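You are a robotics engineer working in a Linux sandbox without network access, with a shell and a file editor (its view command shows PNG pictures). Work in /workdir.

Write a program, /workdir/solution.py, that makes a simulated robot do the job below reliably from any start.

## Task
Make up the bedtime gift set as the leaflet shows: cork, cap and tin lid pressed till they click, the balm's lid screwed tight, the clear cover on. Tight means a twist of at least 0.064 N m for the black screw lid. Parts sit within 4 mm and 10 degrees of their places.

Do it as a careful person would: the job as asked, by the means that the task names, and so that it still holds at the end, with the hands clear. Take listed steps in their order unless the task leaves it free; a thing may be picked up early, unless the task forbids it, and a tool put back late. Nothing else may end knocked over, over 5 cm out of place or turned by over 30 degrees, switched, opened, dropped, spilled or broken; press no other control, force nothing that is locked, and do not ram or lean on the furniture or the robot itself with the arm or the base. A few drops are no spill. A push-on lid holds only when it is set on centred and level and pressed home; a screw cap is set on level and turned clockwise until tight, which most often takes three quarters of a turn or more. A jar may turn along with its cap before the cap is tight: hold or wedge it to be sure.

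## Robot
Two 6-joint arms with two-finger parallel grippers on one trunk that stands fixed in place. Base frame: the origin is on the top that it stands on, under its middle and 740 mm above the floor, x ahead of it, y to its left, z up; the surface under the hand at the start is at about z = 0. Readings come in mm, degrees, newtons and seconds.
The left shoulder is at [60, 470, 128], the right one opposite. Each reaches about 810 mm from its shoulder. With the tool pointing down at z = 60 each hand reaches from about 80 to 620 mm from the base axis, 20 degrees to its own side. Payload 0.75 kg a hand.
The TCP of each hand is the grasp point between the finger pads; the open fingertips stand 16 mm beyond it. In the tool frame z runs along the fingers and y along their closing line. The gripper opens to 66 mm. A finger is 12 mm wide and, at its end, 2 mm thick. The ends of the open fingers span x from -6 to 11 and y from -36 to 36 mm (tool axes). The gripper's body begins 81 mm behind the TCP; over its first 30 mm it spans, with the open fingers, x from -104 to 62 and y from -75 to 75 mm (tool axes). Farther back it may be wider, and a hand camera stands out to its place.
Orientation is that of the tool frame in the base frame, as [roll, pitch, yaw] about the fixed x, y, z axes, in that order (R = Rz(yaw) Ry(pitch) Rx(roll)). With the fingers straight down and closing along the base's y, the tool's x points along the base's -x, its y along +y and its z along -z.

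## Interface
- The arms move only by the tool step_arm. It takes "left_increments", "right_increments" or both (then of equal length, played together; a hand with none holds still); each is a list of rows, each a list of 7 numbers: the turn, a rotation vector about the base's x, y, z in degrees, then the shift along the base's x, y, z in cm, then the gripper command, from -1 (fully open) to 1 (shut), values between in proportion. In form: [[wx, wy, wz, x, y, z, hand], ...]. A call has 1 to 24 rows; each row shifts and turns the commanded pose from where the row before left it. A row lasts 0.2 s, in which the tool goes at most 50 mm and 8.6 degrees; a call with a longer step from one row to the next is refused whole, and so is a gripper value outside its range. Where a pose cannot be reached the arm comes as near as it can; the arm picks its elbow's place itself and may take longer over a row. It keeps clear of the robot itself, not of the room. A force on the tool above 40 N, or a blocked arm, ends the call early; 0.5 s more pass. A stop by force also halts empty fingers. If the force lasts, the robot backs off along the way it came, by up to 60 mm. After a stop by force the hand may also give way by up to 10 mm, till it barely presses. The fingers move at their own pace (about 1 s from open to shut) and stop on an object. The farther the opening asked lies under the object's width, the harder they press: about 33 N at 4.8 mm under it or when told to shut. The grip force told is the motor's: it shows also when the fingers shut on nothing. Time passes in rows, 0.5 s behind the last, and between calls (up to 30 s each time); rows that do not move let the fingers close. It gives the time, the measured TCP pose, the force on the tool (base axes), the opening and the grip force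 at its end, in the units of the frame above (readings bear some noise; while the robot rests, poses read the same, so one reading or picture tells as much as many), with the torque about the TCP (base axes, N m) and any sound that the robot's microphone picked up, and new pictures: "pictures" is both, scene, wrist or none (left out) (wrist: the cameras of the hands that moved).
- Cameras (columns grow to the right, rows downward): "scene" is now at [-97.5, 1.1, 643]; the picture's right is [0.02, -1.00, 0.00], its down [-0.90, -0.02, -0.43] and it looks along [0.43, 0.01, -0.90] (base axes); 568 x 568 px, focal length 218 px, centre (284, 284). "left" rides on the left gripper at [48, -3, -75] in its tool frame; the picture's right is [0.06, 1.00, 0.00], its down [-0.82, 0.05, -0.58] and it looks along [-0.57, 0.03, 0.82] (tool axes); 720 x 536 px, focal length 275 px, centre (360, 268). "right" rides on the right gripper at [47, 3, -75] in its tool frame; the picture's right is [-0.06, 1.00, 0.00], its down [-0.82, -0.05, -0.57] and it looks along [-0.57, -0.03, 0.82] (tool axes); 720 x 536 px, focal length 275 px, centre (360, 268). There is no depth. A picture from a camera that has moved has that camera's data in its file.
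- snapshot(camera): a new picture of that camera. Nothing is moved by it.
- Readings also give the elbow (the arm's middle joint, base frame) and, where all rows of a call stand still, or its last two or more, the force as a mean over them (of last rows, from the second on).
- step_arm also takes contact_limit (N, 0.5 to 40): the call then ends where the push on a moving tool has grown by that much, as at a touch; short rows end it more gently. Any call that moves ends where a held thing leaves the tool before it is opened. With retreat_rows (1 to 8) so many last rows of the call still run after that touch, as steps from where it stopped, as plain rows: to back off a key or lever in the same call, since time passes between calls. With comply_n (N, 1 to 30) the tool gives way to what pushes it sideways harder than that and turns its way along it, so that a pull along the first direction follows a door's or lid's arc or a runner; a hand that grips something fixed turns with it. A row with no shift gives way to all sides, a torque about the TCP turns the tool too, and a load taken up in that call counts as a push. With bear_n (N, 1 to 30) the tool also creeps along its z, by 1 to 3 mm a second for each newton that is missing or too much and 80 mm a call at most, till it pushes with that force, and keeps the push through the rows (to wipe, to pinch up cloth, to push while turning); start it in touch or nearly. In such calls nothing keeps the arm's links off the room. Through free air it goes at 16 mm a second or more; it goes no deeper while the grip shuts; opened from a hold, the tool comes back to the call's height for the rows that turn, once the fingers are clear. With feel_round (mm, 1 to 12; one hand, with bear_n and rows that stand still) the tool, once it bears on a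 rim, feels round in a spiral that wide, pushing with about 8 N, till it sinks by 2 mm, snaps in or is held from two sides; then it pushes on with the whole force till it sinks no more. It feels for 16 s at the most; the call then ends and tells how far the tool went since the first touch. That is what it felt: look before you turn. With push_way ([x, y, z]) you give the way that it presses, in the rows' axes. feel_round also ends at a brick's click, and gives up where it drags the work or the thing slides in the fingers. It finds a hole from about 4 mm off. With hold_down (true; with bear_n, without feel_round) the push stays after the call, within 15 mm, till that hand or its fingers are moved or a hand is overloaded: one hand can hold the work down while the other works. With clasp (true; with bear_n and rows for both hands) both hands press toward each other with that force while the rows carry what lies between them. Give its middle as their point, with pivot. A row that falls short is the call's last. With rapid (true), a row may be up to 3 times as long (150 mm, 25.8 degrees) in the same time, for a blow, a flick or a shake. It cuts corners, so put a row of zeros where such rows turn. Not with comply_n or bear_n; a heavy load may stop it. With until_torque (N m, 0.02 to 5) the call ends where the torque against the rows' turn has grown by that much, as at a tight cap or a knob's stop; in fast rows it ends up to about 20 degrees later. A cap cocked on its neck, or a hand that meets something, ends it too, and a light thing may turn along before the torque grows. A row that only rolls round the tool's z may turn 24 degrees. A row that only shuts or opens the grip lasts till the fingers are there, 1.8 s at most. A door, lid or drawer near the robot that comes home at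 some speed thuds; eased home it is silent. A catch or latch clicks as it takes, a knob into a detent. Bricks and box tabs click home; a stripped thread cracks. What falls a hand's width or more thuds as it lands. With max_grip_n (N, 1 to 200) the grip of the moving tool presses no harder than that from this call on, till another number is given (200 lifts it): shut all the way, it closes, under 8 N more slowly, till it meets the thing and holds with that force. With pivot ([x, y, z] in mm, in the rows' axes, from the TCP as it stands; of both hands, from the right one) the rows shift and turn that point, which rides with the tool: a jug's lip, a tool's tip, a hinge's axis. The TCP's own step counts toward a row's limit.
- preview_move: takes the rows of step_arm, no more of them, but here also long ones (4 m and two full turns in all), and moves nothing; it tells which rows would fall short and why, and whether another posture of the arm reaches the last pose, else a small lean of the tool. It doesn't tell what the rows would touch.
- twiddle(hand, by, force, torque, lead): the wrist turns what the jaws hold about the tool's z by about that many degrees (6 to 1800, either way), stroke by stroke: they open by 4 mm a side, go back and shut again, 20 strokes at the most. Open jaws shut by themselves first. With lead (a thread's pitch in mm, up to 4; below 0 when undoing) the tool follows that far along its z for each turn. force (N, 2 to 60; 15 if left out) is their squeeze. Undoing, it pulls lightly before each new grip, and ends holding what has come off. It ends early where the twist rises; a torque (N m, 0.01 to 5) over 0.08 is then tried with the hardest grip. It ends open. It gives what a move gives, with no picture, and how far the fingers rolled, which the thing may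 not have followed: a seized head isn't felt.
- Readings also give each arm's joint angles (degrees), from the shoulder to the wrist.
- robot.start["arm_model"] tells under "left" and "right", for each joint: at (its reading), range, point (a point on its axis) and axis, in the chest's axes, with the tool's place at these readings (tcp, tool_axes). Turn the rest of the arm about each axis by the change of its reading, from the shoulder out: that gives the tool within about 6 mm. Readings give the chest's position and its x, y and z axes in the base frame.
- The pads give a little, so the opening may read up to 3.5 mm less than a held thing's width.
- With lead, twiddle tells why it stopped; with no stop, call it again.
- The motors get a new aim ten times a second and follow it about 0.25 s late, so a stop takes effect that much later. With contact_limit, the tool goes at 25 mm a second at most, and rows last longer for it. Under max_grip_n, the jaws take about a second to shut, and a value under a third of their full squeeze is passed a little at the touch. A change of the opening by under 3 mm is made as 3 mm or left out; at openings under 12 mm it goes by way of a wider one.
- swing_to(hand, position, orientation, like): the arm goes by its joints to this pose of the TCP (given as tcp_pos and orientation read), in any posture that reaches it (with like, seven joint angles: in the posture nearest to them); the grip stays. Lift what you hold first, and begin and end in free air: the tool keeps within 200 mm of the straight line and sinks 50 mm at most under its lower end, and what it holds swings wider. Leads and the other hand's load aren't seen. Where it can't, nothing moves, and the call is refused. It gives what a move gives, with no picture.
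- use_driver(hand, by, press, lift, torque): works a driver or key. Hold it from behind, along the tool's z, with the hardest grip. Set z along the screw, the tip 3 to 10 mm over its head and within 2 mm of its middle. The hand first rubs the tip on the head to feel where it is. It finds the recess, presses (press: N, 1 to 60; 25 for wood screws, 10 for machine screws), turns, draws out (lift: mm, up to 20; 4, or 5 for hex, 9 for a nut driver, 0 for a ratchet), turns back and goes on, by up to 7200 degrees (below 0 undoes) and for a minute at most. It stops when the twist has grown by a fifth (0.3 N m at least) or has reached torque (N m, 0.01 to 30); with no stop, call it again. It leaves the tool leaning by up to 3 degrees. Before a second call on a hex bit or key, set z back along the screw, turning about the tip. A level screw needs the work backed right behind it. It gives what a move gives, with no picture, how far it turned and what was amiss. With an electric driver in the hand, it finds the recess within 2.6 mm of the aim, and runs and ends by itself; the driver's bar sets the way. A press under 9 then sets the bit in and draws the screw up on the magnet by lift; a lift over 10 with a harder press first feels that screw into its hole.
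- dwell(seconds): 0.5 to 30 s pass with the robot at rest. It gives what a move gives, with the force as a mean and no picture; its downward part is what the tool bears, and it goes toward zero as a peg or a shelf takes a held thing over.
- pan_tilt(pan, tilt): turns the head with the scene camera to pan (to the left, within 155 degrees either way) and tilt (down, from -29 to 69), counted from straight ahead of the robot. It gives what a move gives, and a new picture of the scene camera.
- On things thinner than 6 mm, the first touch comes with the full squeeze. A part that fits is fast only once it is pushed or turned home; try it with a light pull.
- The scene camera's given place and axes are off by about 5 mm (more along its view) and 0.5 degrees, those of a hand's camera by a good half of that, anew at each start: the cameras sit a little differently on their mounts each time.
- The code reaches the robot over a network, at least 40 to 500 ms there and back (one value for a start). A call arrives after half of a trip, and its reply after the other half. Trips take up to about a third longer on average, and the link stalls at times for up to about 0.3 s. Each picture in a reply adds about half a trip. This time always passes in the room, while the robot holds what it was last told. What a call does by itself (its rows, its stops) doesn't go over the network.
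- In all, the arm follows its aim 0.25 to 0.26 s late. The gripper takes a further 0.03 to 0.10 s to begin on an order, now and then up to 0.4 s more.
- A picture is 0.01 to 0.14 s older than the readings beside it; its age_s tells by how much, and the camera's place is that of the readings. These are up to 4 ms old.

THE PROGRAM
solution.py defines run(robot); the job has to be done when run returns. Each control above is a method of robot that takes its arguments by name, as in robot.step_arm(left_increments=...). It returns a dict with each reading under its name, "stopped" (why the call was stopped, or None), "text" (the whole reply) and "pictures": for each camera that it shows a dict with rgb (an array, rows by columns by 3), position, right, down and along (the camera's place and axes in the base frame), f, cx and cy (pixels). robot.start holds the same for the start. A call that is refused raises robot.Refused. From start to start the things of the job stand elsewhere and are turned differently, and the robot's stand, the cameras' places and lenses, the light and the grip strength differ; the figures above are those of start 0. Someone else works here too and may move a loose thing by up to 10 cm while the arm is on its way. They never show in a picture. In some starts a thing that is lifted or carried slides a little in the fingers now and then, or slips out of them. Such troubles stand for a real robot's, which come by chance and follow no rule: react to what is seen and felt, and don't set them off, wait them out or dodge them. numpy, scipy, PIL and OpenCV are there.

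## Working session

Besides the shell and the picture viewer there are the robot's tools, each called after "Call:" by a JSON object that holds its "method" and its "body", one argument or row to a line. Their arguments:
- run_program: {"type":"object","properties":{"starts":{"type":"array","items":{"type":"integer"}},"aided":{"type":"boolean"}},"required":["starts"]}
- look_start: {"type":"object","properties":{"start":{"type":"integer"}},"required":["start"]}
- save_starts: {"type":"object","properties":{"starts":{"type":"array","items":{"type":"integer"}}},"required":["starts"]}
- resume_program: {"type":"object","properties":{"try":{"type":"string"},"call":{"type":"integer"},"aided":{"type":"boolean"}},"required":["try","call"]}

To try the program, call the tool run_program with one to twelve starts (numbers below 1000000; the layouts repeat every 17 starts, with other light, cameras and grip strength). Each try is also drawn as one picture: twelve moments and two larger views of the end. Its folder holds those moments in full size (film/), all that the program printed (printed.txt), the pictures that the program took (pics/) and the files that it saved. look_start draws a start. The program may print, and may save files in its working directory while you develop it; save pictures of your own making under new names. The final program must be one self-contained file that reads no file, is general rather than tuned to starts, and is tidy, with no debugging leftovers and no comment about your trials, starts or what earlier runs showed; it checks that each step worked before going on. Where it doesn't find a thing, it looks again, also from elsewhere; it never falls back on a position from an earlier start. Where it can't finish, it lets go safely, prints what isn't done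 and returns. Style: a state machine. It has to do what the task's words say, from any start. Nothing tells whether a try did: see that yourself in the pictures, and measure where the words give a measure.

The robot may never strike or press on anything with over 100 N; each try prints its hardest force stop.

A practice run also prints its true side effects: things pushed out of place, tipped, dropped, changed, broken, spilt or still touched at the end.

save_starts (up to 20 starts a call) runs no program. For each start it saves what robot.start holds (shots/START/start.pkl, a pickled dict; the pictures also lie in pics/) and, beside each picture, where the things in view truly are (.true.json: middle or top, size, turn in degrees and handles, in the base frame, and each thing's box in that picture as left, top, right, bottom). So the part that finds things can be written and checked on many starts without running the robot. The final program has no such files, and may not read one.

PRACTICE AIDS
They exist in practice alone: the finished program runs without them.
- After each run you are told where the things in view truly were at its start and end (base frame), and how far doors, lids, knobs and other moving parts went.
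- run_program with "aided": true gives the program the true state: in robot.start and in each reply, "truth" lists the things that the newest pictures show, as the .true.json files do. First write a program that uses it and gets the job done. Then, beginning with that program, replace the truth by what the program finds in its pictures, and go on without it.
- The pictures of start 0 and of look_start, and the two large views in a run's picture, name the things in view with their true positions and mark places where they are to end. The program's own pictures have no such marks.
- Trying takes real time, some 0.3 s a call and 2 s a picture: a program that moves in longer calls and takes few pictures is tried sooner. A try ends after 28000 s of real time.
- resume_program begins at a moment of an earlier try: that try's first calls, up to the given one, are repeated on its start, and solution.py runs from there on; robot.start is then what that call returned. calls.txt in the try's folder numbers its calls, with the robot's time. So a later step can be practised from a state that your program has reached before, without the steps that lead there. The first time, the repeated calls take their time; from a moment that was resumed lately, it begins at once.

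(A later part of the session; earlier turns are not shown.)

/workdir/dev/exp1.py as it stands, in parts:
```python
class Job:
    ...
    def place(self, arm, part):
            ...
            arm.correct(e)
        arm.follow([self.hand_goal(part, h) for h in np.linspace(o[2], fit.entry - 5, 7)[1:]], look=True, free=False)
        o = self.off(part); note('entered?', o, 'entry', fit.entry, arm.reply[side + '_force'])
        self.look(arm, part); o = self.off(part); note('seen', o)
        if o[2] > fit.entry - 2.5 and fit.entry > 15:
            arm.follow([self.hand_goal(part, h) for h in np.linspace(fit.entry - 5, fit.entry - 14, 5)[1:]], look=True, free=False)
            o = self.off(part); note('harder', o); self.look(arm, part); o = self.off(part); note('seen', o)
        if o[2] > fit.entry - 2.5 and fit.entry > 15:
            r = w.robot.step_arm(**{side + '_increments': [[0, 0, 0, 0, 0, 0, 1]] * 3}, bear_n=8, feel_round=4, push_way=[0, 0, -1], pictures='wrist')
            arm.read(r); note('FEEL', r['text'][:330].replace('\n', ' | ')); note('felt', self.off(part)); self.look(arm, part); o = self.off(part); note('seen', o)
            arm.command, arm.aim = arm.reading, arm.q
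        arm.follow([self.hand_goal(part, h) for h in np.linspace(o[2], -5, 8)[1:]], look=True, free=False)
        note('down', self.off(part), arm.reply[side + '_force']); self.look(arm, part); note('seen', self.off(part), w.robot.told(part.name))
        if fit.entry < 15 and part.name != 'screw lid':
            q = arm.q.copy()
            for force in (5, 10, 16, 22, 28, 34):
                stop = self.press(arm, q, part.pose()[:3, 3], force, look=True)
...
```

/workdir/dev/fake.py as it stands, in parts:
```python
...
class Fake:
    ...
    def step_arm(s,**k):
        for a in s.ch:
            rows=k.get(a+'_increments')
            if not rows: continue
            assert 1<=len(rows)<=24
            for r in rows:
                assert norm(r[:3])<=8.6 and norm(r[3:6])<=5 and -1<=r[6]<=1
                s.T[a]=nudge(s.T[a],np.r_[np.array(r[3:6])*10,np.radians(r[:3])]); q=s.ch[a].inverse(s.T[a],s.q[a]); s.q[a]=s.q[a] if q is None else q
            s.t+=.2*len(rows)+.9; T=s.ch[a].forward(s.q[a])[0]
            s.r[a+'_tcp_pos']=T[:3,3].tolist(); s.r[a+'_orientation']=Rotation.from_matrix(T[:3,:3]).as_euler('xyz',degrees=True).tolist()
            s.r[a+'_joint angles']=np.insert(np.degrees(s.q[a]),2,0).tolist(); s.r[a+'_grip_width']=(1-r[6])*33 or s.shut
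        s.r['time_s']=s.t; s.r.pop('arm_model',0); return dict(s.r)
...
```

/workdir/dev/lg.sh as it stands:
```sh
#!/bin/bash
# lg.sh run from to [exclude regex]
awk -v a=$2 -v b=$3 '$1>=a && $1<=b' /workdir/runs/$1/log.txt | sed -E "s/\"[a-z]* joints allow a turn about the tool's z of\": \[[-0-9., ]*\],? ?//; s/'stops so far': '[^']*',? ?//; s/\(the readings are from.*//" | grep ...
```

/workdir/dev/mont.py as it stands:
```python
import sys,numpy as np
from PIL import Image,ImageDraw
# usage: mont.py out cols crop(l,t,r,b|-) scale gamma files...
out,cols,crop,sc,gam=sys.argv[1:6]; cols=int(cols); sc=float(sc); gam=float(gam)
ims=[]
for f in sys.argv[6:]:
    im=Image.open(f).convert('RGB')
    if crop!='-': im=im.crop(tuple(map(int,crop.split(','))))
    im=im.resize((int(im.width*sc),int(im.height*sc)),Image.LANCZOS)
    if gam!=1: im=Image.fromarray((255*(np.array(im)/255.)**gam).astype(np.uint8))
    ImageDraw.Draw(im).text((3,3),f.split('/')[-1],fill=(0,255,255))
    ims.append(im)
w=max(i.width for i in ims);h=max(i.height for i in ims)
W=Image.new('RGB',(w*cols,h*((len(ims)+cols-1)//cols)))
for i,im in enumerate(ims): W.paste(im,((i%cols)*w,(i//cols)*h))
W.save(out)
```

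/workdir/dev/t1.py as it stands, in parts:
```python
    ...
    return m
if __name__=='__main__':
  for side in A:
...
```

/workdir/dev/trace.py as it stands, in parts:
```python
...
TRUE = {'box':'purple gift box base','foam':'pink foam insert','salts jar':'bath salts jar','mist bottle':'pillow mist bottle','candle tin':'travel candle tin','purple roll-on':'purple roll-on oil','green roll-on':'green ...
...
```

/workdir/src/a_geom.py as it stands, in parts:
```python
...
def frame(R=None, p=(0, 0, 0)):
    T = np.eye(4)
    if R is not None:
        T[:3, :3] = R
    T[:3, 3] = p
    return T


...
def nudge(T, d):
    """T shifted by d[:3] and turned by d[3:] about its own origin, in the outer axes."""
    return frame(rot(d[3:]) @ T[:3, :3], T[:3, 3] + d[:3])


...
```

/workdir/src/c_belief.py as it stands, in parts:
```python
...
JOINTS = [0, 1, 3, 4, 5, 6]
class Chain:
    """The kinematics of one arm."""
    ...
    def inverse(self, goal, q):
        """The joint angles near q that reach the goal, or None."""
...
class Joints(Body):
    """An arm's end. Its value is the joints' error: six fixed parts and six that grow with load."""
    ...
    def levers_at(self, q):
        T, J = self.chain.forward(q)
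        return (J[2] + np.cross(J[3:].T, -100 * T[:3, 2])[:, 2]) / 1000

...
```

```bash
cd /workdir && W=330 dev/lg.sh 009_start13 12 66 'fit (goods)|grip err|in hand|CHECKPOINT held|time_s|fit salts.*ok|fit mist.*ok'; dev/lg.sh 009_start2 0 20 'fit (goods)|CHECKPOINT held|time_s'
```

```text
 12 22 closed 19.90 of 26 force 9.90 hand moved [-1.32 -0.03 -0.32 0.17 0.09 -0.11]
 12 22 fit foam ok s0.44 n67 u3 [-0.73 -1.01 -0.34 -1.17 -0.83 -0.78]
 13 24 fit foam BAD s0.27 n67 u4 [0.34 0.36 0.11 0.01 0.23 -0.45]
 14 27 fit box BAD s0.00 n0 u0 [0. 0. 0. 0. 0. 0.]
 14 27 fit foam BAD s0.26 n65 u5 [1.31 -1.07 -0.39 0.33 -0.28 1.5]
 15 28 fit box BAD s0.00 n0 u0 [0. 0. 0. 0. 0. 0.]
 15 28 fit foam BAD s0.36 n69 u2 wide [1.27 -3.82 -0.34 -2.85 1.57 0.56]
 15 28 hover [-1.63 4.82 11.99 1.86 -0.41 -0.31]
 16 29 hover [-0.21 1.38 11.04 0.49 -0.04 -0.25]
 17 31 hover [1.01 -0.97 9.74 -0.36 -0.01 -0.15]
 18 32 hover [-0.23 1. 9.46 0.15 0.28 0.21]
 19 33 hover [0.29 1.01 9.32 0.12 0.06 0.3]
 20 34 hover [0.29 1.01 9.22 0.12 0.06 0.3]
 22 37 entered? [0.44 -0.02 13.58 0.66 -0.21 -0.42] entry 28.00 [-0.2, 1.8, -8.1]
 22 37 fit box BAD s0.00 n0 u0 [0. 0. 0. 0. 0. 0.]
 22 37 fit foam BAD s0.38 n66 u18 [-0.36 -1.21 0.68 -2.71 0.13 0.06]
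 22 37 seen [0.44 -0.02 13.58 0.66 -0.21 -0.42]
 23 40 !! step_arm {'stopped': 'stopped in row 8 (left hand): the force on the tool passed its limit at 41 N 
 23 40 down [0.88 -1.82 0.81 -0.55 -1.18 -1.99] [-1.2, 4.2, -4.3]
 23 40 fit box ok s0.61 n32 u36 [2.6 -4.74 -1.09 -0.17 0.07 -0.22]
 23 40 fit foam BAD s0.30 n56 u5 [1.05 -0.5 -0.92 0.99 -1.01 0.6]
 23 40 seen [-2.74 2.07 1.89 -0.4 -1.16 -1.82] ([266.0, 59.0, 19.0], -76.0, 2, [6.0, 32.0])
 26 44 fit box ok s0.58 n91 u4 wide [-1.46 -5.53 -0.36 0.18 -0.27 -2.44]
 26 44 fit foam ok s0.76 n122 u41 [-0.62 3.41 1.51 -0. -1.14 -0.09]
 26 44 RESULT foam [-1.22 2.8 1.54 0.32 -0.98 0.01] ([266.0, 54.0, 16.0], -78.0, 0, [6.0, 26.0]) box ([266.0, 53.0, 17.0], -78.0, 0, [0.0, 34.0])
 27 48 CHECKPOINT salts jar
 27 48 plan salts jar cost 6.19 yaw 43.00 56.87 lean 28.00 spin 0.00 stretch 0.91
 34 59 closed 40.90 of 42 force 19.40 hand moved [-0.16 -1.52 -0.49 0.11 0.1 0.44]
 36 66 fit box ok s0.74 n66 u16 wide [-4.52 -8.41 9.48 0.38 -0.21 -0.13]
 36 66 fit foam BAD s0.30 n34 u17 [4.73 3.02 -4.23 0.28 0.11 -0.17]
 37 68 fit box ok s0.77 n55 u18 wide [-9.18 -10.29 5.47 -0.06 0.15 -0.03]
 37 68 fit foam BAD s0.26 n37 u27 [5.69 4.57 -4.58 0.14 0.19 -0.35]
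 37 68 hover [6.86 11.45 4.77 0.07 -0.62 0.21]
 38 70 hover [1.45 -1.19 6.83 0. -0.19 0.28]
 39 71 hover [1.5 -1.07 7.16 0.17 -0.1 0.07]
 40 72 hover [0.39 -0.29 11.78 -0.04 0.24 -0.35]
 41 74 entered? [0.13 4.58 16.16 0.99 -0.4 0.3] entry 20.00 [3.1, 11.5, -3.9]
 41 74 fit box ok s0.78 n65 u23 [-0.76 -0.53 2.33 -0.14 0.04 -0.04]
 41 74 fit foam ok s0.43 n54 u22 [1.73 0.35 -0.22 0.18 0.07 0.39]
 41 74 seen [-0.26 4.64 14.19 0.99 -0.58 -0.3]
 42 76 down [1.97 3.09 -3.3 1.12 -0.59 0.06] [1.0, 3.2, 4.3]
 42 76 fit box ok s0.74 n43 u2 wide [-4.8 -4.6 0.29 0. 0.06 -0.2]
 42 76 fit foam BAD s0.18 n48 u1 [-0.15 -0.34 -0. -0. 0.02 -0.02]
 42 76 seen [4.14 6.84 -1.03 -0.83 1. -3.59] ([268.0, 107.0, 54.0], -77.0, 0, [22.0, 86.0])
 45 81 fit box ok s0.81 n75 u8 wide [11.15 10.7 0.43 -0.1 0.06 -0.06]
 45 81 fit foam ok s0.65 n30 u8 [0.53 0.18 -0.05 -0.03 -0.09 0.16]
 45 81 RESULT salts jar [-4.12 -5.89 2.56 -0.5 0.77 1.21] ([268.0, 106.0, 58.0], -77.0, 0, [26.0, 90.0]) box ([266.0, 53.0, 17.0], -78.0, 0, [0.0, 34.0])
 45 81 CHECKPOINT mist bottle
 45 81 plan mist bottle cost 4.10 yaw 43.00 56.91 lean 14.00 spin 0.00 stretch 0.89
 52 95 closed 31.10 of 32 force 18.60 hand moved [0.11 -0.43 -0.12 0.04 0.01 0.19]
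 54 101 fit box ok s0.53 n107 u14 [2.67 -2.22 1.16 -0.2 -0.11 0.3]
 54 101 fit foam BAD s0.27 n109 u8 [0.23 0.39 0.15 -0.13 -0.13 0.06]
 55 103 fit box BAD s0.42 n102 u9 [-0.72 0.49 -0.16 0. 0.07 -0.21]
 55 103 fit foam BAD s0.36 n92 u4 [-0.33 0.5 -0.33 0.11 0.05 0.04]
 55 103 hover [-2.1 -0.81 20.31 -0.1 0.22 -0.34]
 56 104 hover [-1.19 -0.92 20.82 -0.12 0.13 0.14]
 57 105 hover [-0.25 -0.89 21.98 -0.08 -0. 0.12]
 58 106 hover [0.42 0.16 23.46 0.14 -0.03 0.15]
 59 108 entered? [-0.09 -0.4 15.98 0.1 -0.26 0.11] entry 20.00 [1.4, 3.2, 4.6]
 59 108 fit box ok s0.44 n99 u5 [-0.25 0.46 -0.51 -0.04 0.03 -0.19]
 59 108 fit foam BAD s0.36 n95 u4 [0.12 -0.43 0.13 0.17 0.07 0.24]
 59 108 seen [0.11 -0.74 16.45 0.07 -0.19 0.14]
 60 111 down [-0.12 0.11 -0.74 0.38 -0.44 0.13] [2.7, 3.9, 3.4]
 60 111 fit box ok s0.69 n57 u1 wide [-1.92 -5.86 0.11 -0.04 -0.06 0.13]
 60 111 fit foam BAD s0.18 n95 u4 [-0.15 0.32 -0.04 -0.14 -0.11 -0.41]
 60 111 seen [-0.34 7.4 -0.31 0.91 1.18 -4.12] ([290.0, 50.0, 67.0], -77.0, 1, [22.0, 112.0])
 63 116 fit box ok s0.48 n140 u3 [1.55 -0.17 0.32 -0.02 0.01 -0.15]
 63 116 fit foam BAD s0.22 n94 u1 [-0.22 0. 0.08 -0.07 -0.06 0.]
 63 116 RESULT mist bottle [-2.87 5.41 4.1 -0.5 1.83 1.4] ([289.0, 49.0, 71.0], -77.0, 0, [26.0, 116.0]) box ([266.0, 53.0, 17.0], -78.0, 0, [0.0, 34.0])
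 63 116 CHECKPOINT candle tin
 63 116 plan candle tin cost 2.54 yaw 43.00 56.94 lean 0.00 spin 0.00 stretch 0.87
 64 120 fit candle tin ok s0.56 n203 u18 [2.2 0.86 -2.57 0.01 0.07 -0.1]
 65 123 fit candle tin ok s0.63 n320 u15 [-0.05 -0.24 -1.4 -0.11 0.25 0.04]
 0 0 fit fingers ok s0.91 n52 u3 [-0.17 -3.37 -2.57 0.04 0.08 -0.04]
 0 0 fit box ok s0.81 n320 u1 [7.1 0.57 -4.41 0.64 -1.46 0.66]
 0 0 fit fingers ok s0.94 n52 u2 [-2.07 -1.89 2.15 0. -0.15 -0.08]
 0 0 fit box ok s0.79 n320 u12 [-27.5 -3.96 3.93 0.87 4.9 1.65]
 0 0 fit tin lid ok s0.59 n45 u2 [1.15 0.03 -0.49 0. -0.05 0.07]
 0 0 fit balm jar ok s0.81 n68 u1 [1.16 -0.21 0.21 -0.04 -0.04 0.08]
 2 6 fit box ok s0.78 n320 u2 [0.63 0.06 0.84 0.16 -0.23 0.05]
 2 6 CHECKPOINT foam
 2 6 plan foam cost 4.70 yaw 2.70 -2.66 lean 14.00 spin 0.00 stretch 0.92
 3 10 fit foam BAD s0.14 n150 u3 [2.37 -4.02 2.75 0.07 -0.18 -0.13]
 3 10 fit foam BAD s0.22 n178 u28 wide [17.87 21.18 1.73 0.39 -0.31 -0.16]
 3 10 truth ([255.0, 260.0, 22.0], -92.0, 0, [12.0, 32.0])
 4 12 fit foam ok s0.85 n166 u3 [-0.84 -0.37 0.7 0.25 -0.37 0.07]
 4 12 fit foam ok s0.85 n166 u0 [-0. -0.01 -0. 0.04 -0.06 0.]
 5 15 fit foam ok s0.74 n83 u5 [0.8 0.52 -0.2 0.08 0.26 0.06]
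 5 15 grip err [4.91 -2.95 -1.62 0.13 0.43 0.91]
 6 16 grip err [3.57 -1.74 2.21 -0.17 -0.16 0.73]
 7 17 grip err [0.81 -1.05 1.81 -0.57 -0.28 -0.26]
 13 27 closed 17.30 of 26 force 9.80 hand moved [-1.2 -1.32 -0.75 0.23 0. 0.1]
 14 30 TROUBLE foam missed
```

```bash
cd /workdir && python3 dev/mont.py tmp/a.png 2 - 0.55 1 runs/009_start13/{v036_*,v054_*}.jpg runs/009_start0/{v035_*,v056_*}.jpg
```

```text
(no output)
```

View /workdir/tmp/a.png

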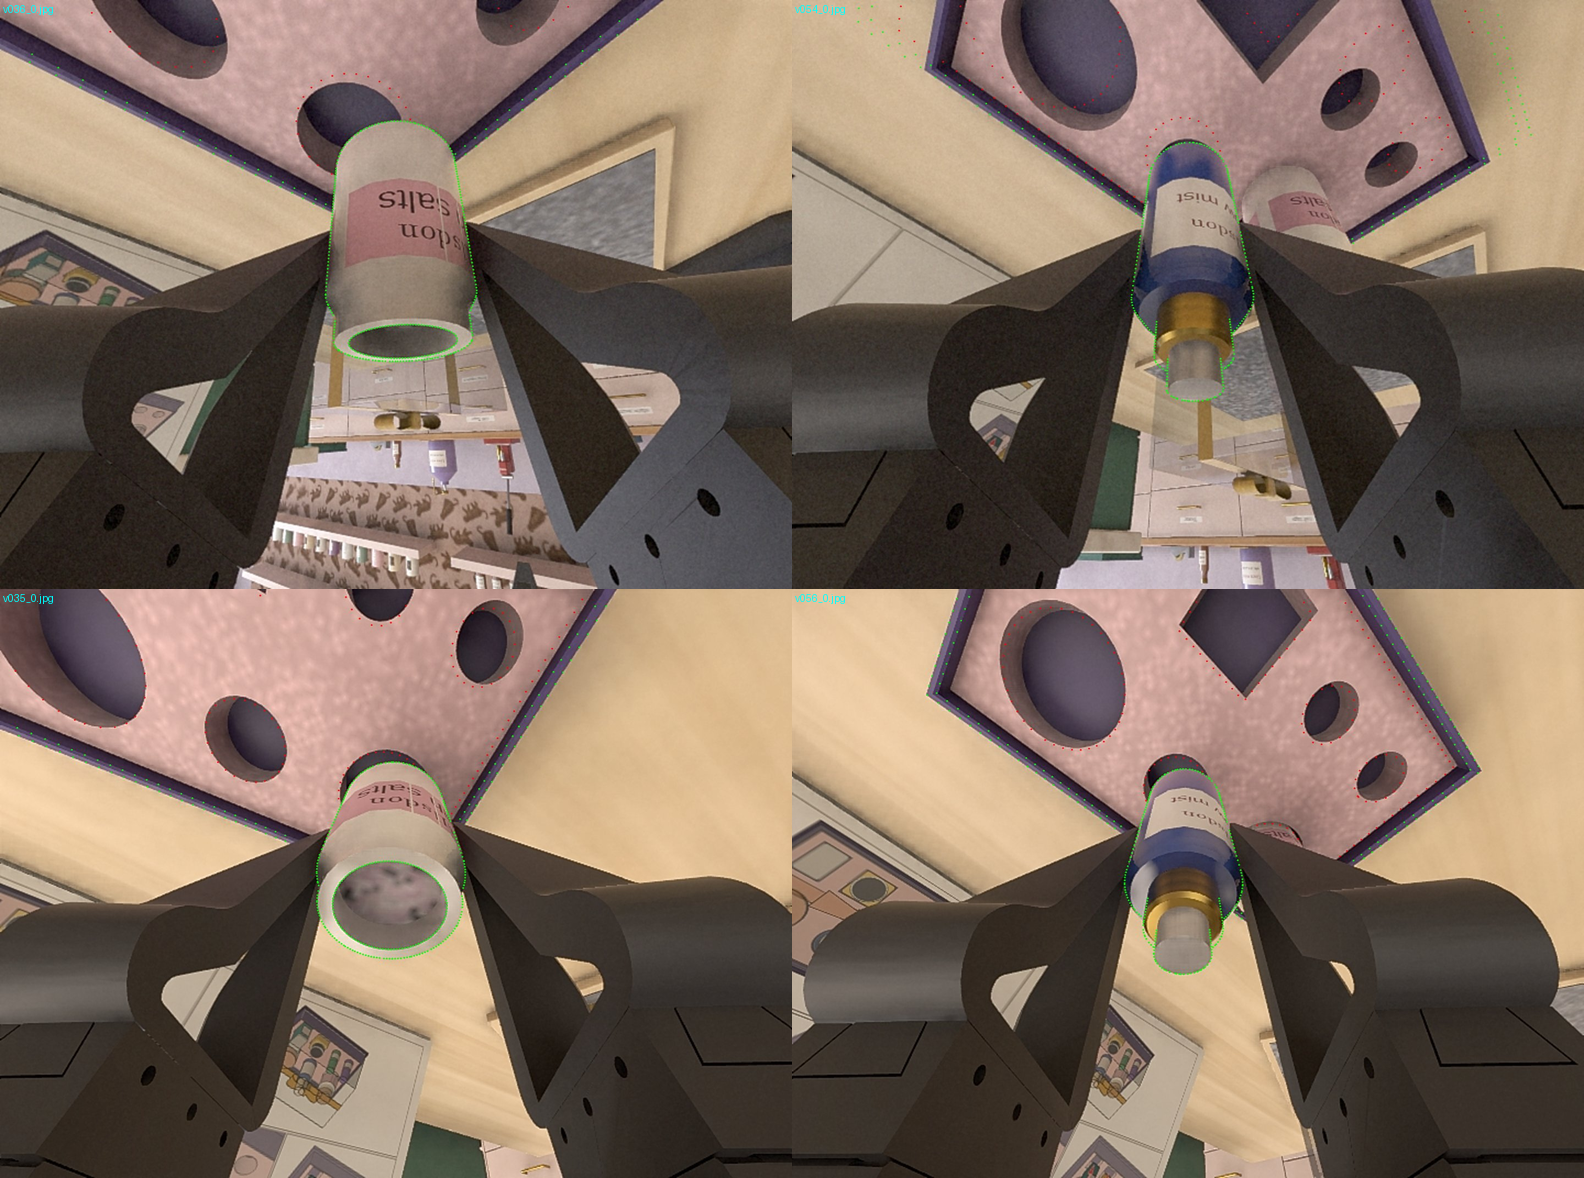

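```bash
cd /workdir
cat dev/off.py dev/plot.py; cat > dev/j1.py <<'E'
import sys; sys.path.insert(0,'/workdir/dev')
from off import *
def replies(run):
    out=[]; f=open(f'/workdir/runs/{run}/replies.pkl','rb')
    while True:
        try: out.append(pickle.load(f))
        except EOFError: return out
def series(run,side,start):
    ch=Chain(start,side)
    def rd(r):
        T=frame(Rotation.from_euler('xyz',r[side+'_orientation'],degrees=True).as_matrix(),r[side+'_tcp_pos'])
        return T,ch.inverse(T,np.radians(r[side+'_joint angles'])[JOINTS])
    C,q=rd(start); aim=q.copy(); out=[]
    for n,name,k,r in replies(run):
        rows=k.get(side+'_increments')
        if not rows: continue
        aims=[aim]
        for row in rows:
            C=nudge(C,np.r_[np.array(row[3:6])*10,np.radians(row[:3])]); a=ch.inverse(C,aims[-1]); aims.append(a if a is not None else aims[-1])
        T,q1=rd(r); aim=aims[-1]
        out.append(dict(n=n,aims=np.array(aims),q0=q,q=q1,T=T,stopped=r['stopped'],f=np.array(r[side+'_force']),lev=Joints(ch).levers_at(q1),t=r['time_s'],r=r))
        q=q1
        if r['stopped']: C,aim=T,q1
    return out
if __name__=='__main__':
    S=series('009_start0','right',pickle.load(open('/workdir/shots/0/start.pkl','rb')))
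    for s in S[:42]:
        print(s['n'],len(s['aims'])-1,'dq',np.degrees(s['q']-s['q0'])[[1,2,4]].round(1),'last',np.degrees(s['aims'][-1]-s['aims'][max(0,len(s['aims'])-4)])[[1,2,4]].round(1),'aim-q',np.degrees(s['aims'][-1]-s['q']).round(2),'fz',s['f'][2])
E
python3 dev/j1.py | sed -E 's/ +/ /g'
```

```text
"""offline harness"""
import sys,glob,pickle,time,json
for f in sorted(glob.glob('/workdir/src/*.py')): exec(compile(open(f).read(),f,'exec'),globals())
np.set_printoptions(precision=2,suppress=True,linewidth=200,sign=' ')
TRUE={'box':'purple gift box base','foam':'pink foam insert','salts jar':'bath salts jar','mist bottle':'pillow mist bottle','candle tin':'travel candle tin','purple roll-on':'purple roll-on oil','green roll-on':'green roll-on oil','balm jar':'square balm jar','tea caddy':'teal tea caddy','cork':'cork stopper','spray cap':'white spray cap','tin lid':'copper tin lid','screw lid':'black screw lid','cover':'clear gift cover'}
def tpose(truth,n):
    t=[t for t in truth if t['name']==TRUE[n]]
    if not t: return None
    t=t[0]; return upright(*t['centre'][:2],t['foot_top_z'][0],wrap(t['yaw']+90,180))
def overlay(view,items,crop=None,k=2,gam=.7):
    im=cv2.resize((255*(view.rgb/255.)**gam).astype(np.uint8),None,fx=k,fy=k,interpolation=cv2.INTER_CUBIC)
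    for pts,col in items:
        for u in (pts+.5)*k-.5:
            if np.abs(u).max()<5000: cv2.circle(im,tuple(np.int32(u*16)),16,col,-1,cv2.LINE_AA,4)
    if crop: im=im[crop[1]*k:crop[3]*k,crop[0]*k:crop[2]*k]
    return np.ascontiguousarray(im[...,::-1])
import numpy as np,cv2
COL=[(0,0,255),(0,150,0),(255,0,0),(0,150,200),(200,0,200),(150,150,0),(0,0,0)]
def panel(series,title='',w=1200,h=220):
    im=np.full((h,w,3),255,np.uint8)
    al=np.concatenate([np.ravel(s) for s in series]); lo,hi=np.nanmin(al),np.nanmax(al); hi+=1e-9
    for t in np.linspace(lo,hi,5):
        y=int(h-10-(t-lo)/(hi-lo)*(h-25)); cv2.line(im,(45,y),(w,y),(220,220,220)); cv2.putText(im,f'{t:.2f}',(0,y+4),0,0.4,(0,0,0))
    for s,c in zip(series,COL*3):
        x=np.linspace(50,w-5,len(s)); y=h-10-(np.array(s)-lo)/(hi-lo)*(h-25)
        cv2.polylines(im,[np.int32(np.c_[x,y]*16)],False,c,1,cv2.LINE_AA,4)
    cv2.putText(im,title,(60,12),0,0.45,(0,0,0))
    return im
def save(ps,f='tmp/a.png'): cv2.imwrite(f,np.vstack(ps))
1 6 dq [-14.8 15.8 -0.4] last [-1.3 1.3 0.6] aim-q [ 0.36 -0.91 0.77 -0.44 -0.25 0.13] fz 4.3
27 9 dq [ 18.9 9.1 -26.3] last [ 1.3 2.6 -3.9] aim-q [ 0.31 0.77 0.02 -0.73 -0.38 0.87] fz 4.7
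28 7 dq [ 4.4 5.2 -10.7] last [ 1. 0.9 -2.2] aim-q [ 0.38 0.95 -0.05 -0.66 -0.75 0.97] fz 5.4
29 2 dq [ 0.1 0.1 -0.6] last [ 0. -0.2 -0.4] aim-q [ 0.39 0.91 -0.36 -0.94 -0.52 1.15] fz 3.8
30 2 dq [ 0. -0. -0.1] last [-0. -0.3 0.2] aim-q [ 0.45 0.87 -0.63 -0.79 -0.18 0.67] fz 3.5
31 2 dq [ 0. -0. 0.2] last [-0. -0.3 0.3] aim-q [ 0.26 0.81 -0.89 -0.56 -0.03 0.18] fz -1.5
32 2 dq [ 0. -0.1 0.3] last [ 0. 0. -0.] aim-q [ 0.24 0.79 -0.77 -0.58 -0.36 0.36] fz -0.8
33 2 dq [ 0. -0.1 -0. ] last [ 0. -0. 0.] aim-q [ 0.17 0.77 -0.72 -0.47 -0.35 0.24] fz -0.8
34 6 dq [-3.3 -3.4 5.8] last [-0.7 -0.7 1.4] aim-q [ 0.4 -1.16 -0.68 -0.82 -0.31 0.91] fz -8.9
35 19 dq [ 36. -56.1 21.3] last [ 2.2 -3.9 1.8] aim-q [ 0.06 0.44 -1.39 -0.2 0.61 -0.02] fz -4.3
36 4 dq [-1. 4.7 -4. ] last [-0.4 1.8 -1.7] aim-q [-0.09 -1.81 -0.92 -0.04 0.4 -0.14] fz -0.9
37 2 dq [-0. 0. -0.] last [-0.1 0.2 -0.4] aim-q [ 0.13 -1.89 -0.73 0.04 0.05 0.15] fz -3.7
38 2 dq [-0.2 0.6 -1.2] last [-0.1 0.2 -0.3] aim-q [ 0.14 -1.77 -1.19 0.04 0.91 0.38] fz -0.3
39 2 dq [-0.1 0. 0.6] last [ 0.2 -0.3 0.7] aim-q [ 0.06 -1.51 -1.54 -0.15 0.97 0.13] fz -6.6
40 2 dq [ 0. -0.4 0.4] last [ 0.2 -0.4 0.2] aim-q [-0.02 -1.3 -1.54 -0.24 0.7 -0.13] fz -7.1
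41 2 dq [-0.1 -0. -0. ] last [ 0.1 -0.2 0. ] aim-q [-0.07 -1.1 -1.77 -0.05 0.79 -0. ] fz -4.4
42 2 dq [-0. -0. -0.] last [ 0.2 -0.3 0.2] aim-q [-0.12 -0.9 -2.05 0.16 1. 0.12] fz -6.2
43 7 dq [ 0.4 1. -1.4] last [ 0.1 0.3 -0.4] aim-q [-0.15 0.82 -1.21 -0.42 0.76 0.12] fz 3.8
44 8 dq [ 0.8 1.4 -2.7] last [ 0.3 0.5 -0.9] aim-q [ 0.2 1.08 -0.38 -0.15 -0.25 0.25] fz 16.8
45 2 dq [-0.1 0.1 -0.3] last [-0. 0. -0.] aim-q [ 0.18 1.14 -0.48 -0.18 0. 0.24] fz 2.0
46 2 dq [-0. 0.1 -0. ] last [ 0. -0. 0.] aim-q [ 0.17 1.17 -0.55 -0.18 0.05 0.24] fz 1.3
47 8 dq [-2.3 -8.5 10.3] last [-0.2 -1.7 1.9] aim-q [ 0.07 -1.69 -1.78 -0.21 1.04 -0.27] fz -6.7
48 14 dq [-33.5 44.4 -10.5] last [ 0. -1.5 0.3] aim-q [ 0.4 -1.05 -0.64 -0.69 -0.23 0.81] fz -6.9
49 10 dq [ 6.6 8.8 -14.7] last [ 1. 0.9 -1.8] aim-q [ 0.48 1.02 -0.24 -0.84 -0.24 1.16] fz 6.4
50 2 dq [ 0. 0.1 0. ] last [-0.3 0.1 0.1] aim-q [ 0.31 0.7 -0.2 -0.51 -0.15 0.69] fz 1.8
51 2 dq [ 0.1 0. 0.1] last [-0.3 0. 0.1] aim-q [ 0.17 0.26 -0.18 -0.46 -0.14 0.49] fz 2.6
52 2 dq [-0. 0. 0.] last [-0.4 0. 0. ] aim-q [ 0.1 -0.18 -0.18 -0.51 -0.14 0.4 ] fz -0.1
53 2 dq [-0. 0.1 0.1] last [ 0. -0. 0.] aim-q [ 0.34 -0.14 -0.25 -0.7 -0.21 0.93] fz 1.1
54 2 dq [-0. 0. -0.] last [-0. 0. 0.] aim-q [ 0.35 -0.12 -0.28 -0.7 -0.2 0.94] fz 0.5
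55 6 dq [-2.9 -3.5 5.6] last [-0.6 -0.8 1.3] aim-q [ 0.42 -1.12 -0.99 -0.7 0.01 0.47] fz -8.6
56 14 dq [ 21.1 -32.5 12.7] last [ 1.5 -2.5 1.1] aim-q [ 0.24 0.62 -1.33 -0.48 0.49 0.19] fz -4.7
57 5 dq [ 0.7 3.5 -4.6] last [ 0.2 0.9 -1.3] aim-q [-0.07 0.5 -0.81 -0.8 0.59 -0.04] fz 3.3
58 2 dq [ 0. 0.1 -0.1] last [ 0. -0.1 -0.4] aim-q [-0.01 0.53 -0.99 -0.62 0.25 0.3 ] fz 2.7
59 2 dq [ 0. 0.1 -0.4] last [ 0.1 -0.1 -0.4] aim-q [ 0.05 0.56 -1.16 -0.36 0.23 0.23] fz 1.4
60 2 dq [ 0. -0. 0.] last [ 0.1 -0.1 -0.1] aim-q [ 0.09 0.61 -1.25 -0.21 0.11 0.07] fz -1.2
61 2 dq [-0. 0.1 -0.3] last [ 0.1 -0.1 -0.1] aim-q [ 0.13 0.69 -1.39 -0.38 0.31 -0.1 ] fz 0.4
62 7 dq [ 0.2 0.3 -0.2] last [ 0. 0.1 -0.1] aim-q [ 0.01 0.68 -0.88 -0.49 0.48 0.18] fz 4.6
63 8 dq [ 0.9 1. -1.8] last [ 0.3 0.5 -0.8] aim-q [ 0.01 1.21 -0.43 -0.38 -0.34 0.23] fz 16.3
64 2 dq [-0. 0.1 -0.1] last [ 0. -0. -0.] aim-q [-0. 1.24 -0.48 -0.28 -0.22 0.29] fz 1.0
65 2 dq [ 0. 0. 0.] last [ 0. -0. 0.] aim-q [-0. 1.24 -0.48 -0.28 -0.22 0.29] fz 0.0
66 9 dq [-3.8 -9.9 13.1] last [-0.3 -1.7 1.9] aim-q [-0.1 -1.5 -1.52 -0.3 0.68 0.09] fz -7.7
67 19 dq [-14.2 30. -15.5] last [ 2.7 -1.2 0.6] aim-q [-0.35 1.18 -1.55 0.7 0.34 -0.31] fz -2.0
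```

```bash
cd /workdir
ls shots/0 shots/0/pics; python3 dev/mont.py tmp/a.png 5 - 0.5 0.8 $(for i in $(seq 0 16); do ls shots/$i/pics/*right.png; done) shots/3/pics/*left.png shots/3/pics/*scene.png shots/8/pics/*scene.png
```

```text
shots/0:
pics
start.pkl

shots/0/pics:
000_left.json
000_left.png
000_left.true.json
000_right.json
000_right.png
000_right.true.json
000_scene.json
000_scene.png
000_scene.true.json
```

View /workdir/tmp/a.png

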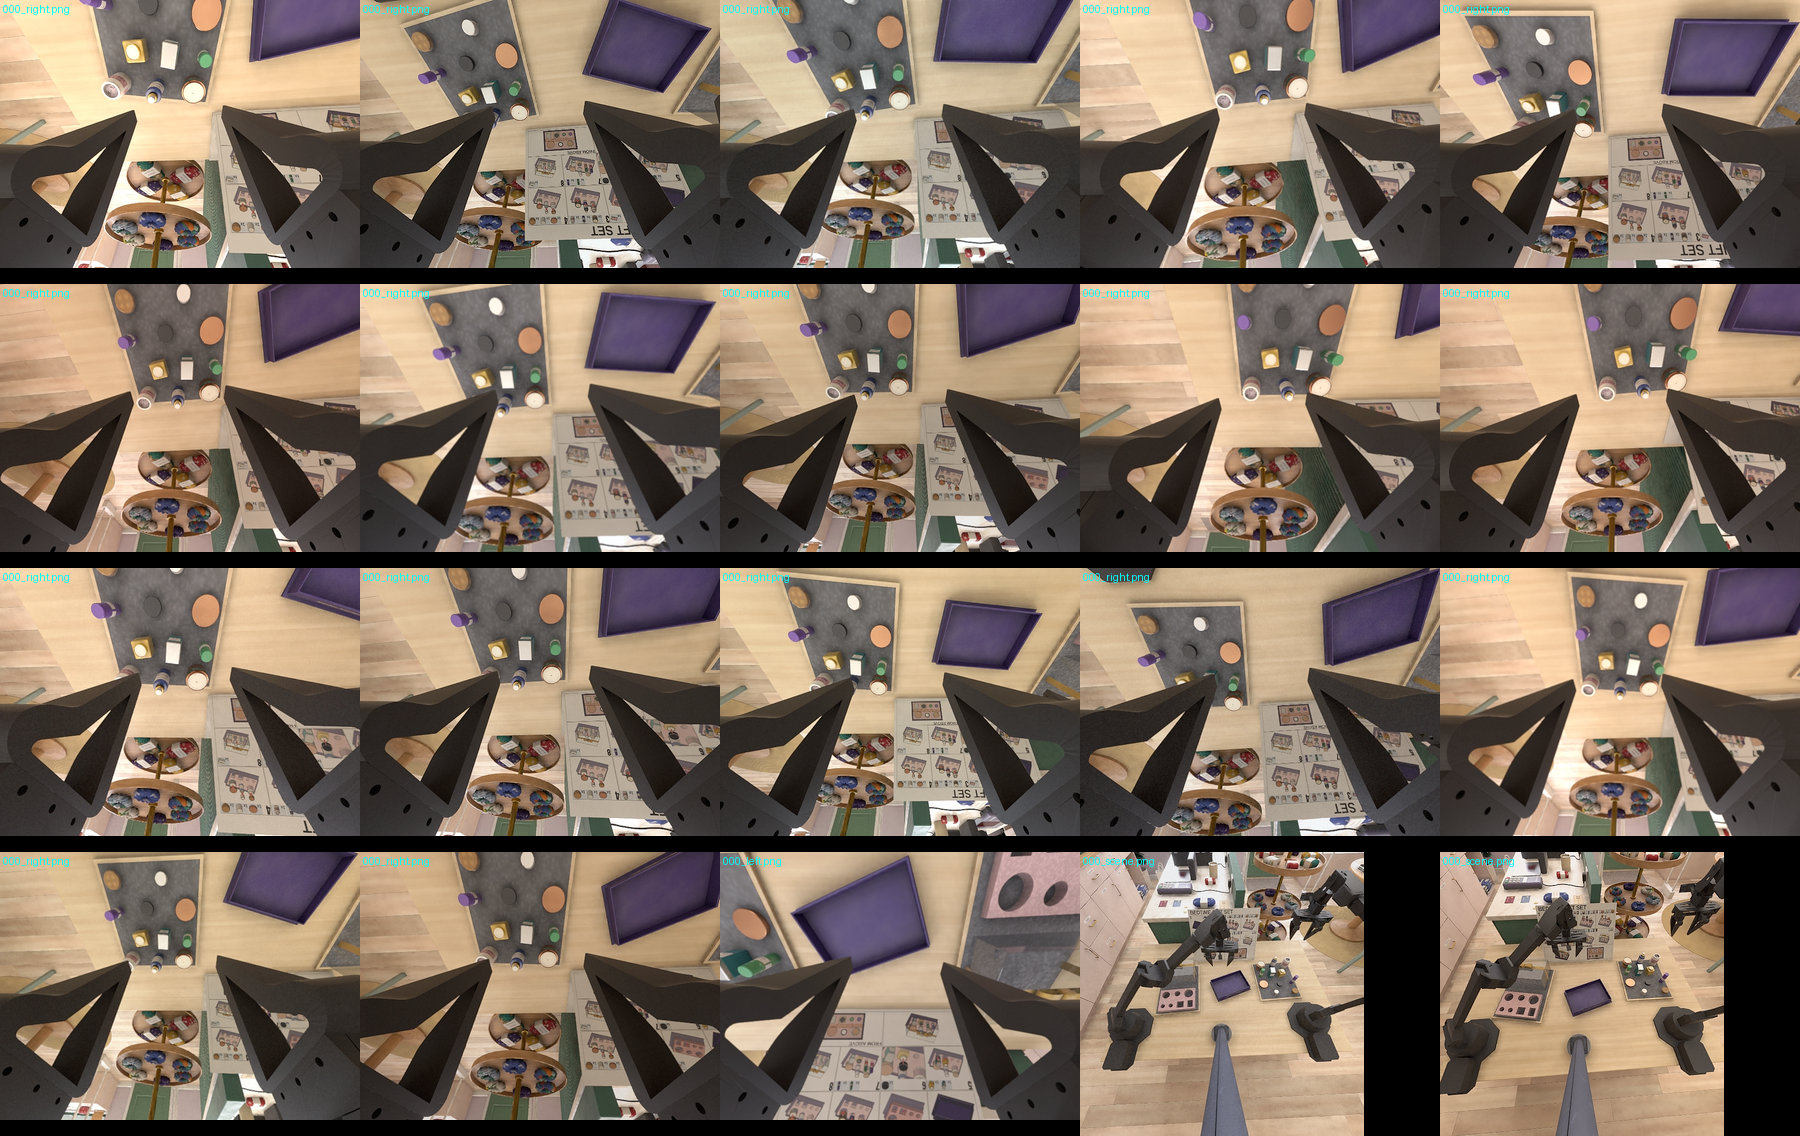

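```bash
cd /workdir && cat > dev/j2.py <<'E'
from j1 import *
for run in ('009_start0','009_start1','009_start13'):
    print(run)
    for n,name,k,r in replies(run)[:27]:
        T={t['name']:t for t in r.get('truth') or []}
        f=T.get(TRUE['foam']); b=T.get(TRUE['box'])
        if n>=6 and (f or n<12): print(n,r['left_grip_width'],r['left_gripper_force'],r['left_force'],f and (f['centre'],f['size'],f['yaw'],f['tilt']),b and (b['centre'],b['yaw']))
E
cd dev && python3 j2.py; head -c 700 ../shots/0/pics/000_right.true.json
```

```text
009_start0
6 44.1 0.1 [-9.0, 3.7, 1.1] ([242.0, 387.0, 22.0], [198.0, 128.0, 20.0], -108.0, 0) ([304.0, -73.0, 17.0], -82.0)
7 24.4 9.2 [-5.3, 1.2, 0.2] ([243.0, 387.0, 23.0], [198.0, 128.0, 20.0], -109.0, 1) ([304.0, -73.0, 17.0], -82.0)
8 22.6 8.7 [-4.6, 2.7, 0.2] ([243.0, 387.0, 23.0], [198.0, 128.0, 20.0], -108.0, 1) ([304.0, -73.0, 17.0], -82.0)
9 20.9 8.9 [-3.9, 0.3, 4.1] ([243.0, 387.0, 23.0], [198.0, 128.0, 20.0], -108.0, 1) ([304.0, -73.0, 17.0], -82.0)
10 19.4 9.8 [-3.3, 0.5, 2.3] ([243.0, 387.0, 23.0], [198.0, 128.0, 20.0], -108.0, 1) ([304.0, -73.0, 17.0], -82.0)
11 18.6 9.5 [-3.4, -0.2, 2.8] ([243.0, 387.0, 23.0], [198.0, 128.0, 20.0], -109.0, 1) ([304.0, -73.0, 17.0], -82.0)
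12 17.1 10.2 [2.4, 0.6, -6.6] ([249.0, 386.0, 62.0], [198.0, 128.0, 20.0], -110.0, 2) ([304.0, -73.0, 17.0], -82.0)
13 15.4 9.5 [3.6, -8.0, 4.4] ([294.0, -77.0, 44.0], [198.0, 128.0, 20.0], -79.0, 0) ([304.0, -73.0, 17.0], -82.0)
14 15.4 10.2 [-12.0, 24.8, -2.0] ([299.0, -74.0, 37.0], [198.0, 128.0, 20.0], -80.0, 7) ([304.0, -73.0, 17.0], -82.0)
15 15.4 10.7 [-7.7, 14.3, 0.9] ([303.0, -74.0, 37.0], [198.0, 128.0, 20.0], -80.0, 8) ([304.0, -73.0, 17.0], -82.0)
16 15.4 9.9 [-1.9, 4.6, 1.9] ([303.0, -75.0, 37.0], [198.0, 128.0, 20.0], -80.0, 8) ([304.0, -73.0, 17.0], -82.0)
17 15.4 10.8 [5.6, -10.7, 4.0] ([305.0, -75.0, 35.0], [198.0, 128.0, 20.0], -79.0, 8) ([304.0, -73.0, 17.0], -82.0)
18 15.1 9.9 [7.8, -12.0, 3.2] ([305.0, -74.0, 34.0], [198.0, 128.0, 20.0], -79.0, 8) ([303.0, -73.0, 17.0], -83.0)
19 15.1 9.7 [-1.7, 3.0, 0.1] ([302.0, -74.0, 34.0], [198.0, 128.0, 20.0], -80.0, 8) ([301.0, -74.0, 17.0], -83.0)
20 15.1 10.2 [8.4, -14.2, 3.6] ([302.0, -74.0, 30.0], [198.0, 128.0, 20.0], -79.0, 8) ([300.0, -74.0, 17.0], -83.0)
21 15.4 11.1 [-1.0, 1.2, -7.3] ([302.0, -70.0, 26.0], [198.0, 128.0, 20.0], -81.0, 6) ([302.0, -74.0, 17.0], -83.0)
22 19.1 14.0 [0.7, -2.0, 20.2] ([299.0, -69.0, 16.0], [198.0, 128.0, 20.0], -86.0, 0) ([305.0, -76.0, 17.0], -80.0)
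23 36.0 1.0 [0.2, 0.8, 15.5] ([306.0, -79.0, 16.0], [198.0, 128.0, 20.0], -80.0, 0) ([308.0, -82.0, 17.0], -80.0)
24 36.2 2.8 [0.5, -0.4, 14.0] ([307.0, -80.0, 16.0], [198.0, 128.0, 20.0], -80.0, 0) ([308.0, -82.0, 17.0], -80.0)
25 35.4 0.0 [-1.1, 2.4, -6.3] ([306.0, -77.0, 16.0], [198.0, 128.0, 20.0], -79.0, 0) ([307.0, -77.0, 17.0], -79.0)
26 35.4 0.0 [-6.5, 1.0, -5.1] ([306.0, -77.0, 16.0], [198.0, 128.0, 20.0], -79.0, 0) ([307.0, -77.0, 17.0], -79.0)
27 35.4 0.0 [-5.0, 1.2, -3.2] ([306.0, -77.0, 16.0], [198.0, 128.0, 20.0], -79.0, 0) ([307.0, -77.0, 17.0], -79.0)
009_start1
6 44.1 0.1 [-8.0, 4.3, 0.4] ([237.0, 341.0, 22.0], [198.0, 128.0, 20.0], -96.0, 0) ([303.0, 38.0, 17.0], -108.0)
7 44.1 0.2 [-7.4, 3.1, 0.2] ([237.0, 341.0, 22.0], [198.0, 128.0, 20.0], -96.0, 0) ([303.0, 38.0, 17.0], -108.0)
8 24.6 9.5 [-6.2, 2.2, 0.3] ([239.0, 340.0, 22.0], [198.0, 128.0, 20.0], -95.0, 0) ([303.0, 38.0, 17.0], -108.0)
9 23.0 9.2 [-7.1, 2.6, -0.3] ([239.0, 340.0, 22.0], [198.0, 128.0, 20.0], -95.0, 0) ([303.0, 38.0, 17.0], -108.0)
10 21.4 9.4 [-2.6, 1.2, -0.2] ([240.0, 341.0, 22.0], [198.0, 128.0, 20.0], -95.0, 0) ([303.0, 38.0, 17.0], -108.0)
11 20.3 9.4 [-3.2, 1.6, 0.6] ([240.0, 340.0, 23.0], [198.0, 128.0, 20.0], -95.0, 0) ([303.0, 38.0, 17.0], -108.0)
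12 18.7 9.2 [-3.5, 2.3, 1.0] ([240.0, 340.0, 23.0], [198.0, 128.0, 20.0], -95.0, 0) ([303.0, 38.0, 17.0], -108.0)
13 17.2 9.3 [-0.5, 1.0, -8.0] ([245.0, 338.0, 61.0], [198.0, 128.0, 20.0], -95.0, 2) ([303.0, 38.0, 17.0], -108.0)
14 15.2 9.6 [-8.9, 13.0, -2.1] ([302.0, 37.0, 53.0], [198.0, 128.0, 20.0], -106.0, 3) ([303.0, 38.0, 17.0], -108.0)
15 14.8 9.5 [6.4, -9.1, -1.5] ([303.0, 38.0, 44.0], [198.0, 128.0, 20.0], -106.0, 0) ([303.0, 38.0, 17.0], -108.0)
16 14.4 9.5 [-4.4, 7.2, -5.1] ([305.0, 41.0, 48.0], [198.0, 128.0, 20.0], -106.0, 1) ([303.0, 38.0, 17.0], -108.0)
17 14.4 10.0 [-0.2, 0.2, -1.1] ([306.0, 38.0, 50.0], [198.0, 128.0, 20.0], -106.0, 0) ([303.0, 38.0, 17.0], -108.0)
18 14.4 9.6 [-1.0, 4.4, -1.5] ([306.0, 37.0, 50.0], [198.0, 128.0, 20.0], -105.0, 0) ([303.0, 38.0, 17.0], -108.0)
19 14.4 9.7 [-7.0, 11.4, -3.0] ([304.0, 39.0, 51.0], [198.0, 128.0, 20.0], -106.0, 1) ([303.0, 38.0, 17.0], -108.0)
20 14.4 10.0 [-4.2, 6.1, 0.5] ([305.0, 37.0, 51.0], [198.0, 128.0, 20.0], -106.0, 1) ([303.0, 38.0, 17.0], -108.0)
21 14.4 9.9 [0.6, -3.0, 2.8] ([306.0, 35.0, 51.0], [198.0, 128.0, 20.0], -106.0, 0) ([303.0, 38.0, 17.0], -108.0)
22 15.2 12.9 [1.1, -3.2, 4.6] ([306.0, 40.0, 30.0], [198.0, 128.0, 20.0], -108.0, 5) ([306.0, 36.0, 17.0], -107.0)
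23 18.3 13.7 [2.8, -3.1, 17.3] ([312.0, 38.0, 16.0], [198.0, 128.0, 20.0], -102.0, 1) ([307.0, 35.0, 17.0], -109.0)
24 35.9 1.3 [0.1, -2.1, 13.9] ([307.0, 34.0, 16.0], [198.0, 128.0, 20.0], -109.0, 0) ([307.0, 31.0, 17.0], -109.0)
25 36.3 1.7 [-0.2, -2.2, 13.1] ([306.0, 33.0, 16.0], [198.0, 128.0, 20.0], -109.0, 0) ([307.0, 32.0, 17.0], -109.0)
26 35.5 0.0 [-0.9, 2.0, -7.0] ([306.0, 32.0, 16.0], [198.0, 128.0, 20.0], -109.0, 0) ([306.0, 33.0, 17.0], -109.0)
27 35.5 0.1 [6.0, -0.7, 0.6] ([306.0, 32.0, 16.0], [198.0, 128.0, 20.0], -109.0, 0) ([306.0, 33.0, 17.0], -109.0)
009_start13
6 43.8 0.1 [-9.9, 4.6, 3.6] ([245.0, 347.0, 22.0], [198.0, 128.0, 20.0], -89.0, 0) ([263.0, 58.0, 17.0], -76.0)
7 44.1 0.1 [-2.1, 0.3, 0.5] ([245.0, 347.0, 22.0], [198.0, 128.0, 20.0], -89.0, 0) ([263.0, 58.0, 17.0], -76.0)
8 24.5 9.2 [-1.0, 1.3, -0.7] ([246.0, 348.0, 22.0], [198.0, 128.0, 20.0], -88.0, 0) ([263.0, 58.0, 17.0], -76.0)
9 23.1 9.0 [-0.1, 0.0, -0.3] ([246.0, 348.0, 23.0], [198.0, 128.0, 20.0], -88.0, 0) ([263.0, 58.0, 17.0], -76.0)
10 22.0 9.1 [-1.0, 1.1, 0.6] ([246.0, 348.0, 23.0], [198.0, 128.0, 20.0], -88.0, 1) ([263.0, 58.0, 17.0], -76.0)
11 21.0 9.4 [-2.7, 1.2, 0.5] ([246.0, 348.0, 23.0], [198.0, 128.0, 20.0], -88.0, 1) ([263.0, 58.0, 17.0], -76.0)
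12 19.9 9.9 [-1.8, -0.7, 0.0] ([246.0, 348.0, 23.0], [198.0, 128.0, 20.0], -88.0, 1) ([263.0, 58.0, 17.0], -76.0)
13 18.2 9.8 [-0.4, 0.4, -9.2] ([250.0, 343.0, 60.0], [198.0, 128.0, 20.0], -89.0, 2) ([263.0, 58.0, 17.0], -76.0)
14 15.7 9.7 [2.0, -1.3, -3.2] ([258.0, 61.0, 55.0], [198.0, 128.0, 20.0], -75.0, 1) ([263.0, 58.0, 17.0], -76.0)
15 15.7 10.4 [-0.5, -2.3, 7.4] ([264.0, 65.0, 34.0], [198.0, 128.0, 20.0], -73.0, 7) ([264.0, 58.0, 17.0], -77.0)
16 15.7 10.5 [-0.5, -0.1, 4.3] ([264.0, 63.0, 30.0], [198.0, 128.0, 20.0], -76.0, 5) ([265.0, 58.0, 17.0], -77.0)
17 15.0 8.7 [0.3, -3.7, 3.7] ([265.0, 61.0, 27.0], [198.0, 128.0, 20.0], -76.0, 4) ([266.0, 57.0, 17.0], -76.0)
18 14.3 10.2 [-1.3, 1.8, 1.4] ([265.0, 62.0, 26.0], [198.0, 128.0, 20.0], -74.0, 4) ([265.0, 57.0, 17.0], -75.0)
19 14.3 10.5 [-1.0, 1.1, 3.3] ([266.0, 61.0, 26.0], [198.0, 128.0, 20.0], -73.0, 3) ([265.0, 57.0, 17.0], -76.0)
20 14.3 10.0 [-3.0, 4.8, 2.4] ([266.0, 61.0, 26.0], [198.0, 128.0, 20.0], -73.0, 3) ([265.0, 57.0, 17.0], -76.0)
21 14.3 9.2 [-4.6, 8.1, 1.6] ([266.0, 60.0, 26.0], [198.0, 128.0, 20.0], -73.0, 3) ([265.0, 57.0, 17.0], -76.0)
22 14.3 10.1 [-0.2, 1.8, -8.1] ([266.0, 60.0, 30.0], [198.0, 128.0, 20.0], -74.0, 2) ([265.0, 57.0, 17.0], -76.0)
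23 18.5 13.0 [-1.2, 4.2, -4.3] ([266.0, 59.0, 19.0], [198.0, 128.0, 20.0], -76.0, 2) ([267.0, 51.0, 17.0], -77.0)
24 36.0 0.4 [-1.6, 1.9, -3.8] ([266.0, 54.0, 16.0], [198.0, 128.0, 20.0], -78.0, 0) ([266.0, 52.0, 17.0], -78.0)
25 36.0 0.0 [-1.4, 2.8, -3.4] ([266.0, 54.0, 16.0], [198.0, 128.0, 20.0], -78.0, 0) ([266.0, 53.0, 17.0], -78.0)
26 36.0 0.1 [-0.5, 0.9, -7.2] ([266.0, 54.0, 16.0], [198.0, 128.0, 20.0], -78.0, 0) ([266.0, 53.0, 17.0], -78.0)
27 36.0 0.0 [-9.1, 2.5, -7.9] ([266.0, 54.0, 16.0], [198.0, 128.0, 20.0], -78.0, 0) ([266.0, 53.0, 17.0], -78.0)
{"time_s": 0.0, "things": [{"name": "purple gift box base", "centre": [304.0, -73.0, 17.0], "size": [218.0, 148.0, 34.0], "yaw": -82.0, "tilt": 0, "foot_top_z": [0.0, 34.0], "box": [498, 0, 720, 125]}, {"name": "pink foam insert", "centre": [242.0, 387.0, 22.0], "size": [198.0, 128.0, 20.0], "yaw": -108.0, "tilt": 0, "foot_top_z": [12.0, 32.0]}, {"name": "bath salts jar", "centre": [410.0, -458.0, 44.0], "size": [42.0, 42.0, 64.0], "yaw": -99.0, "tilt": 0, "foot_top_z": [12.0, 76.0], "box": [203, 144, 263, 200]}, {"name": "pillow mist bottle", "centre": [424.0, -374.0, 57.0], "size": [32.0, 32.0, 90.0], "yaw": -99.0, "tilt": 0, "foot_top_z": [12.0, 102.0], "box": [291, 156, 331, 207]}, {"nam
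```

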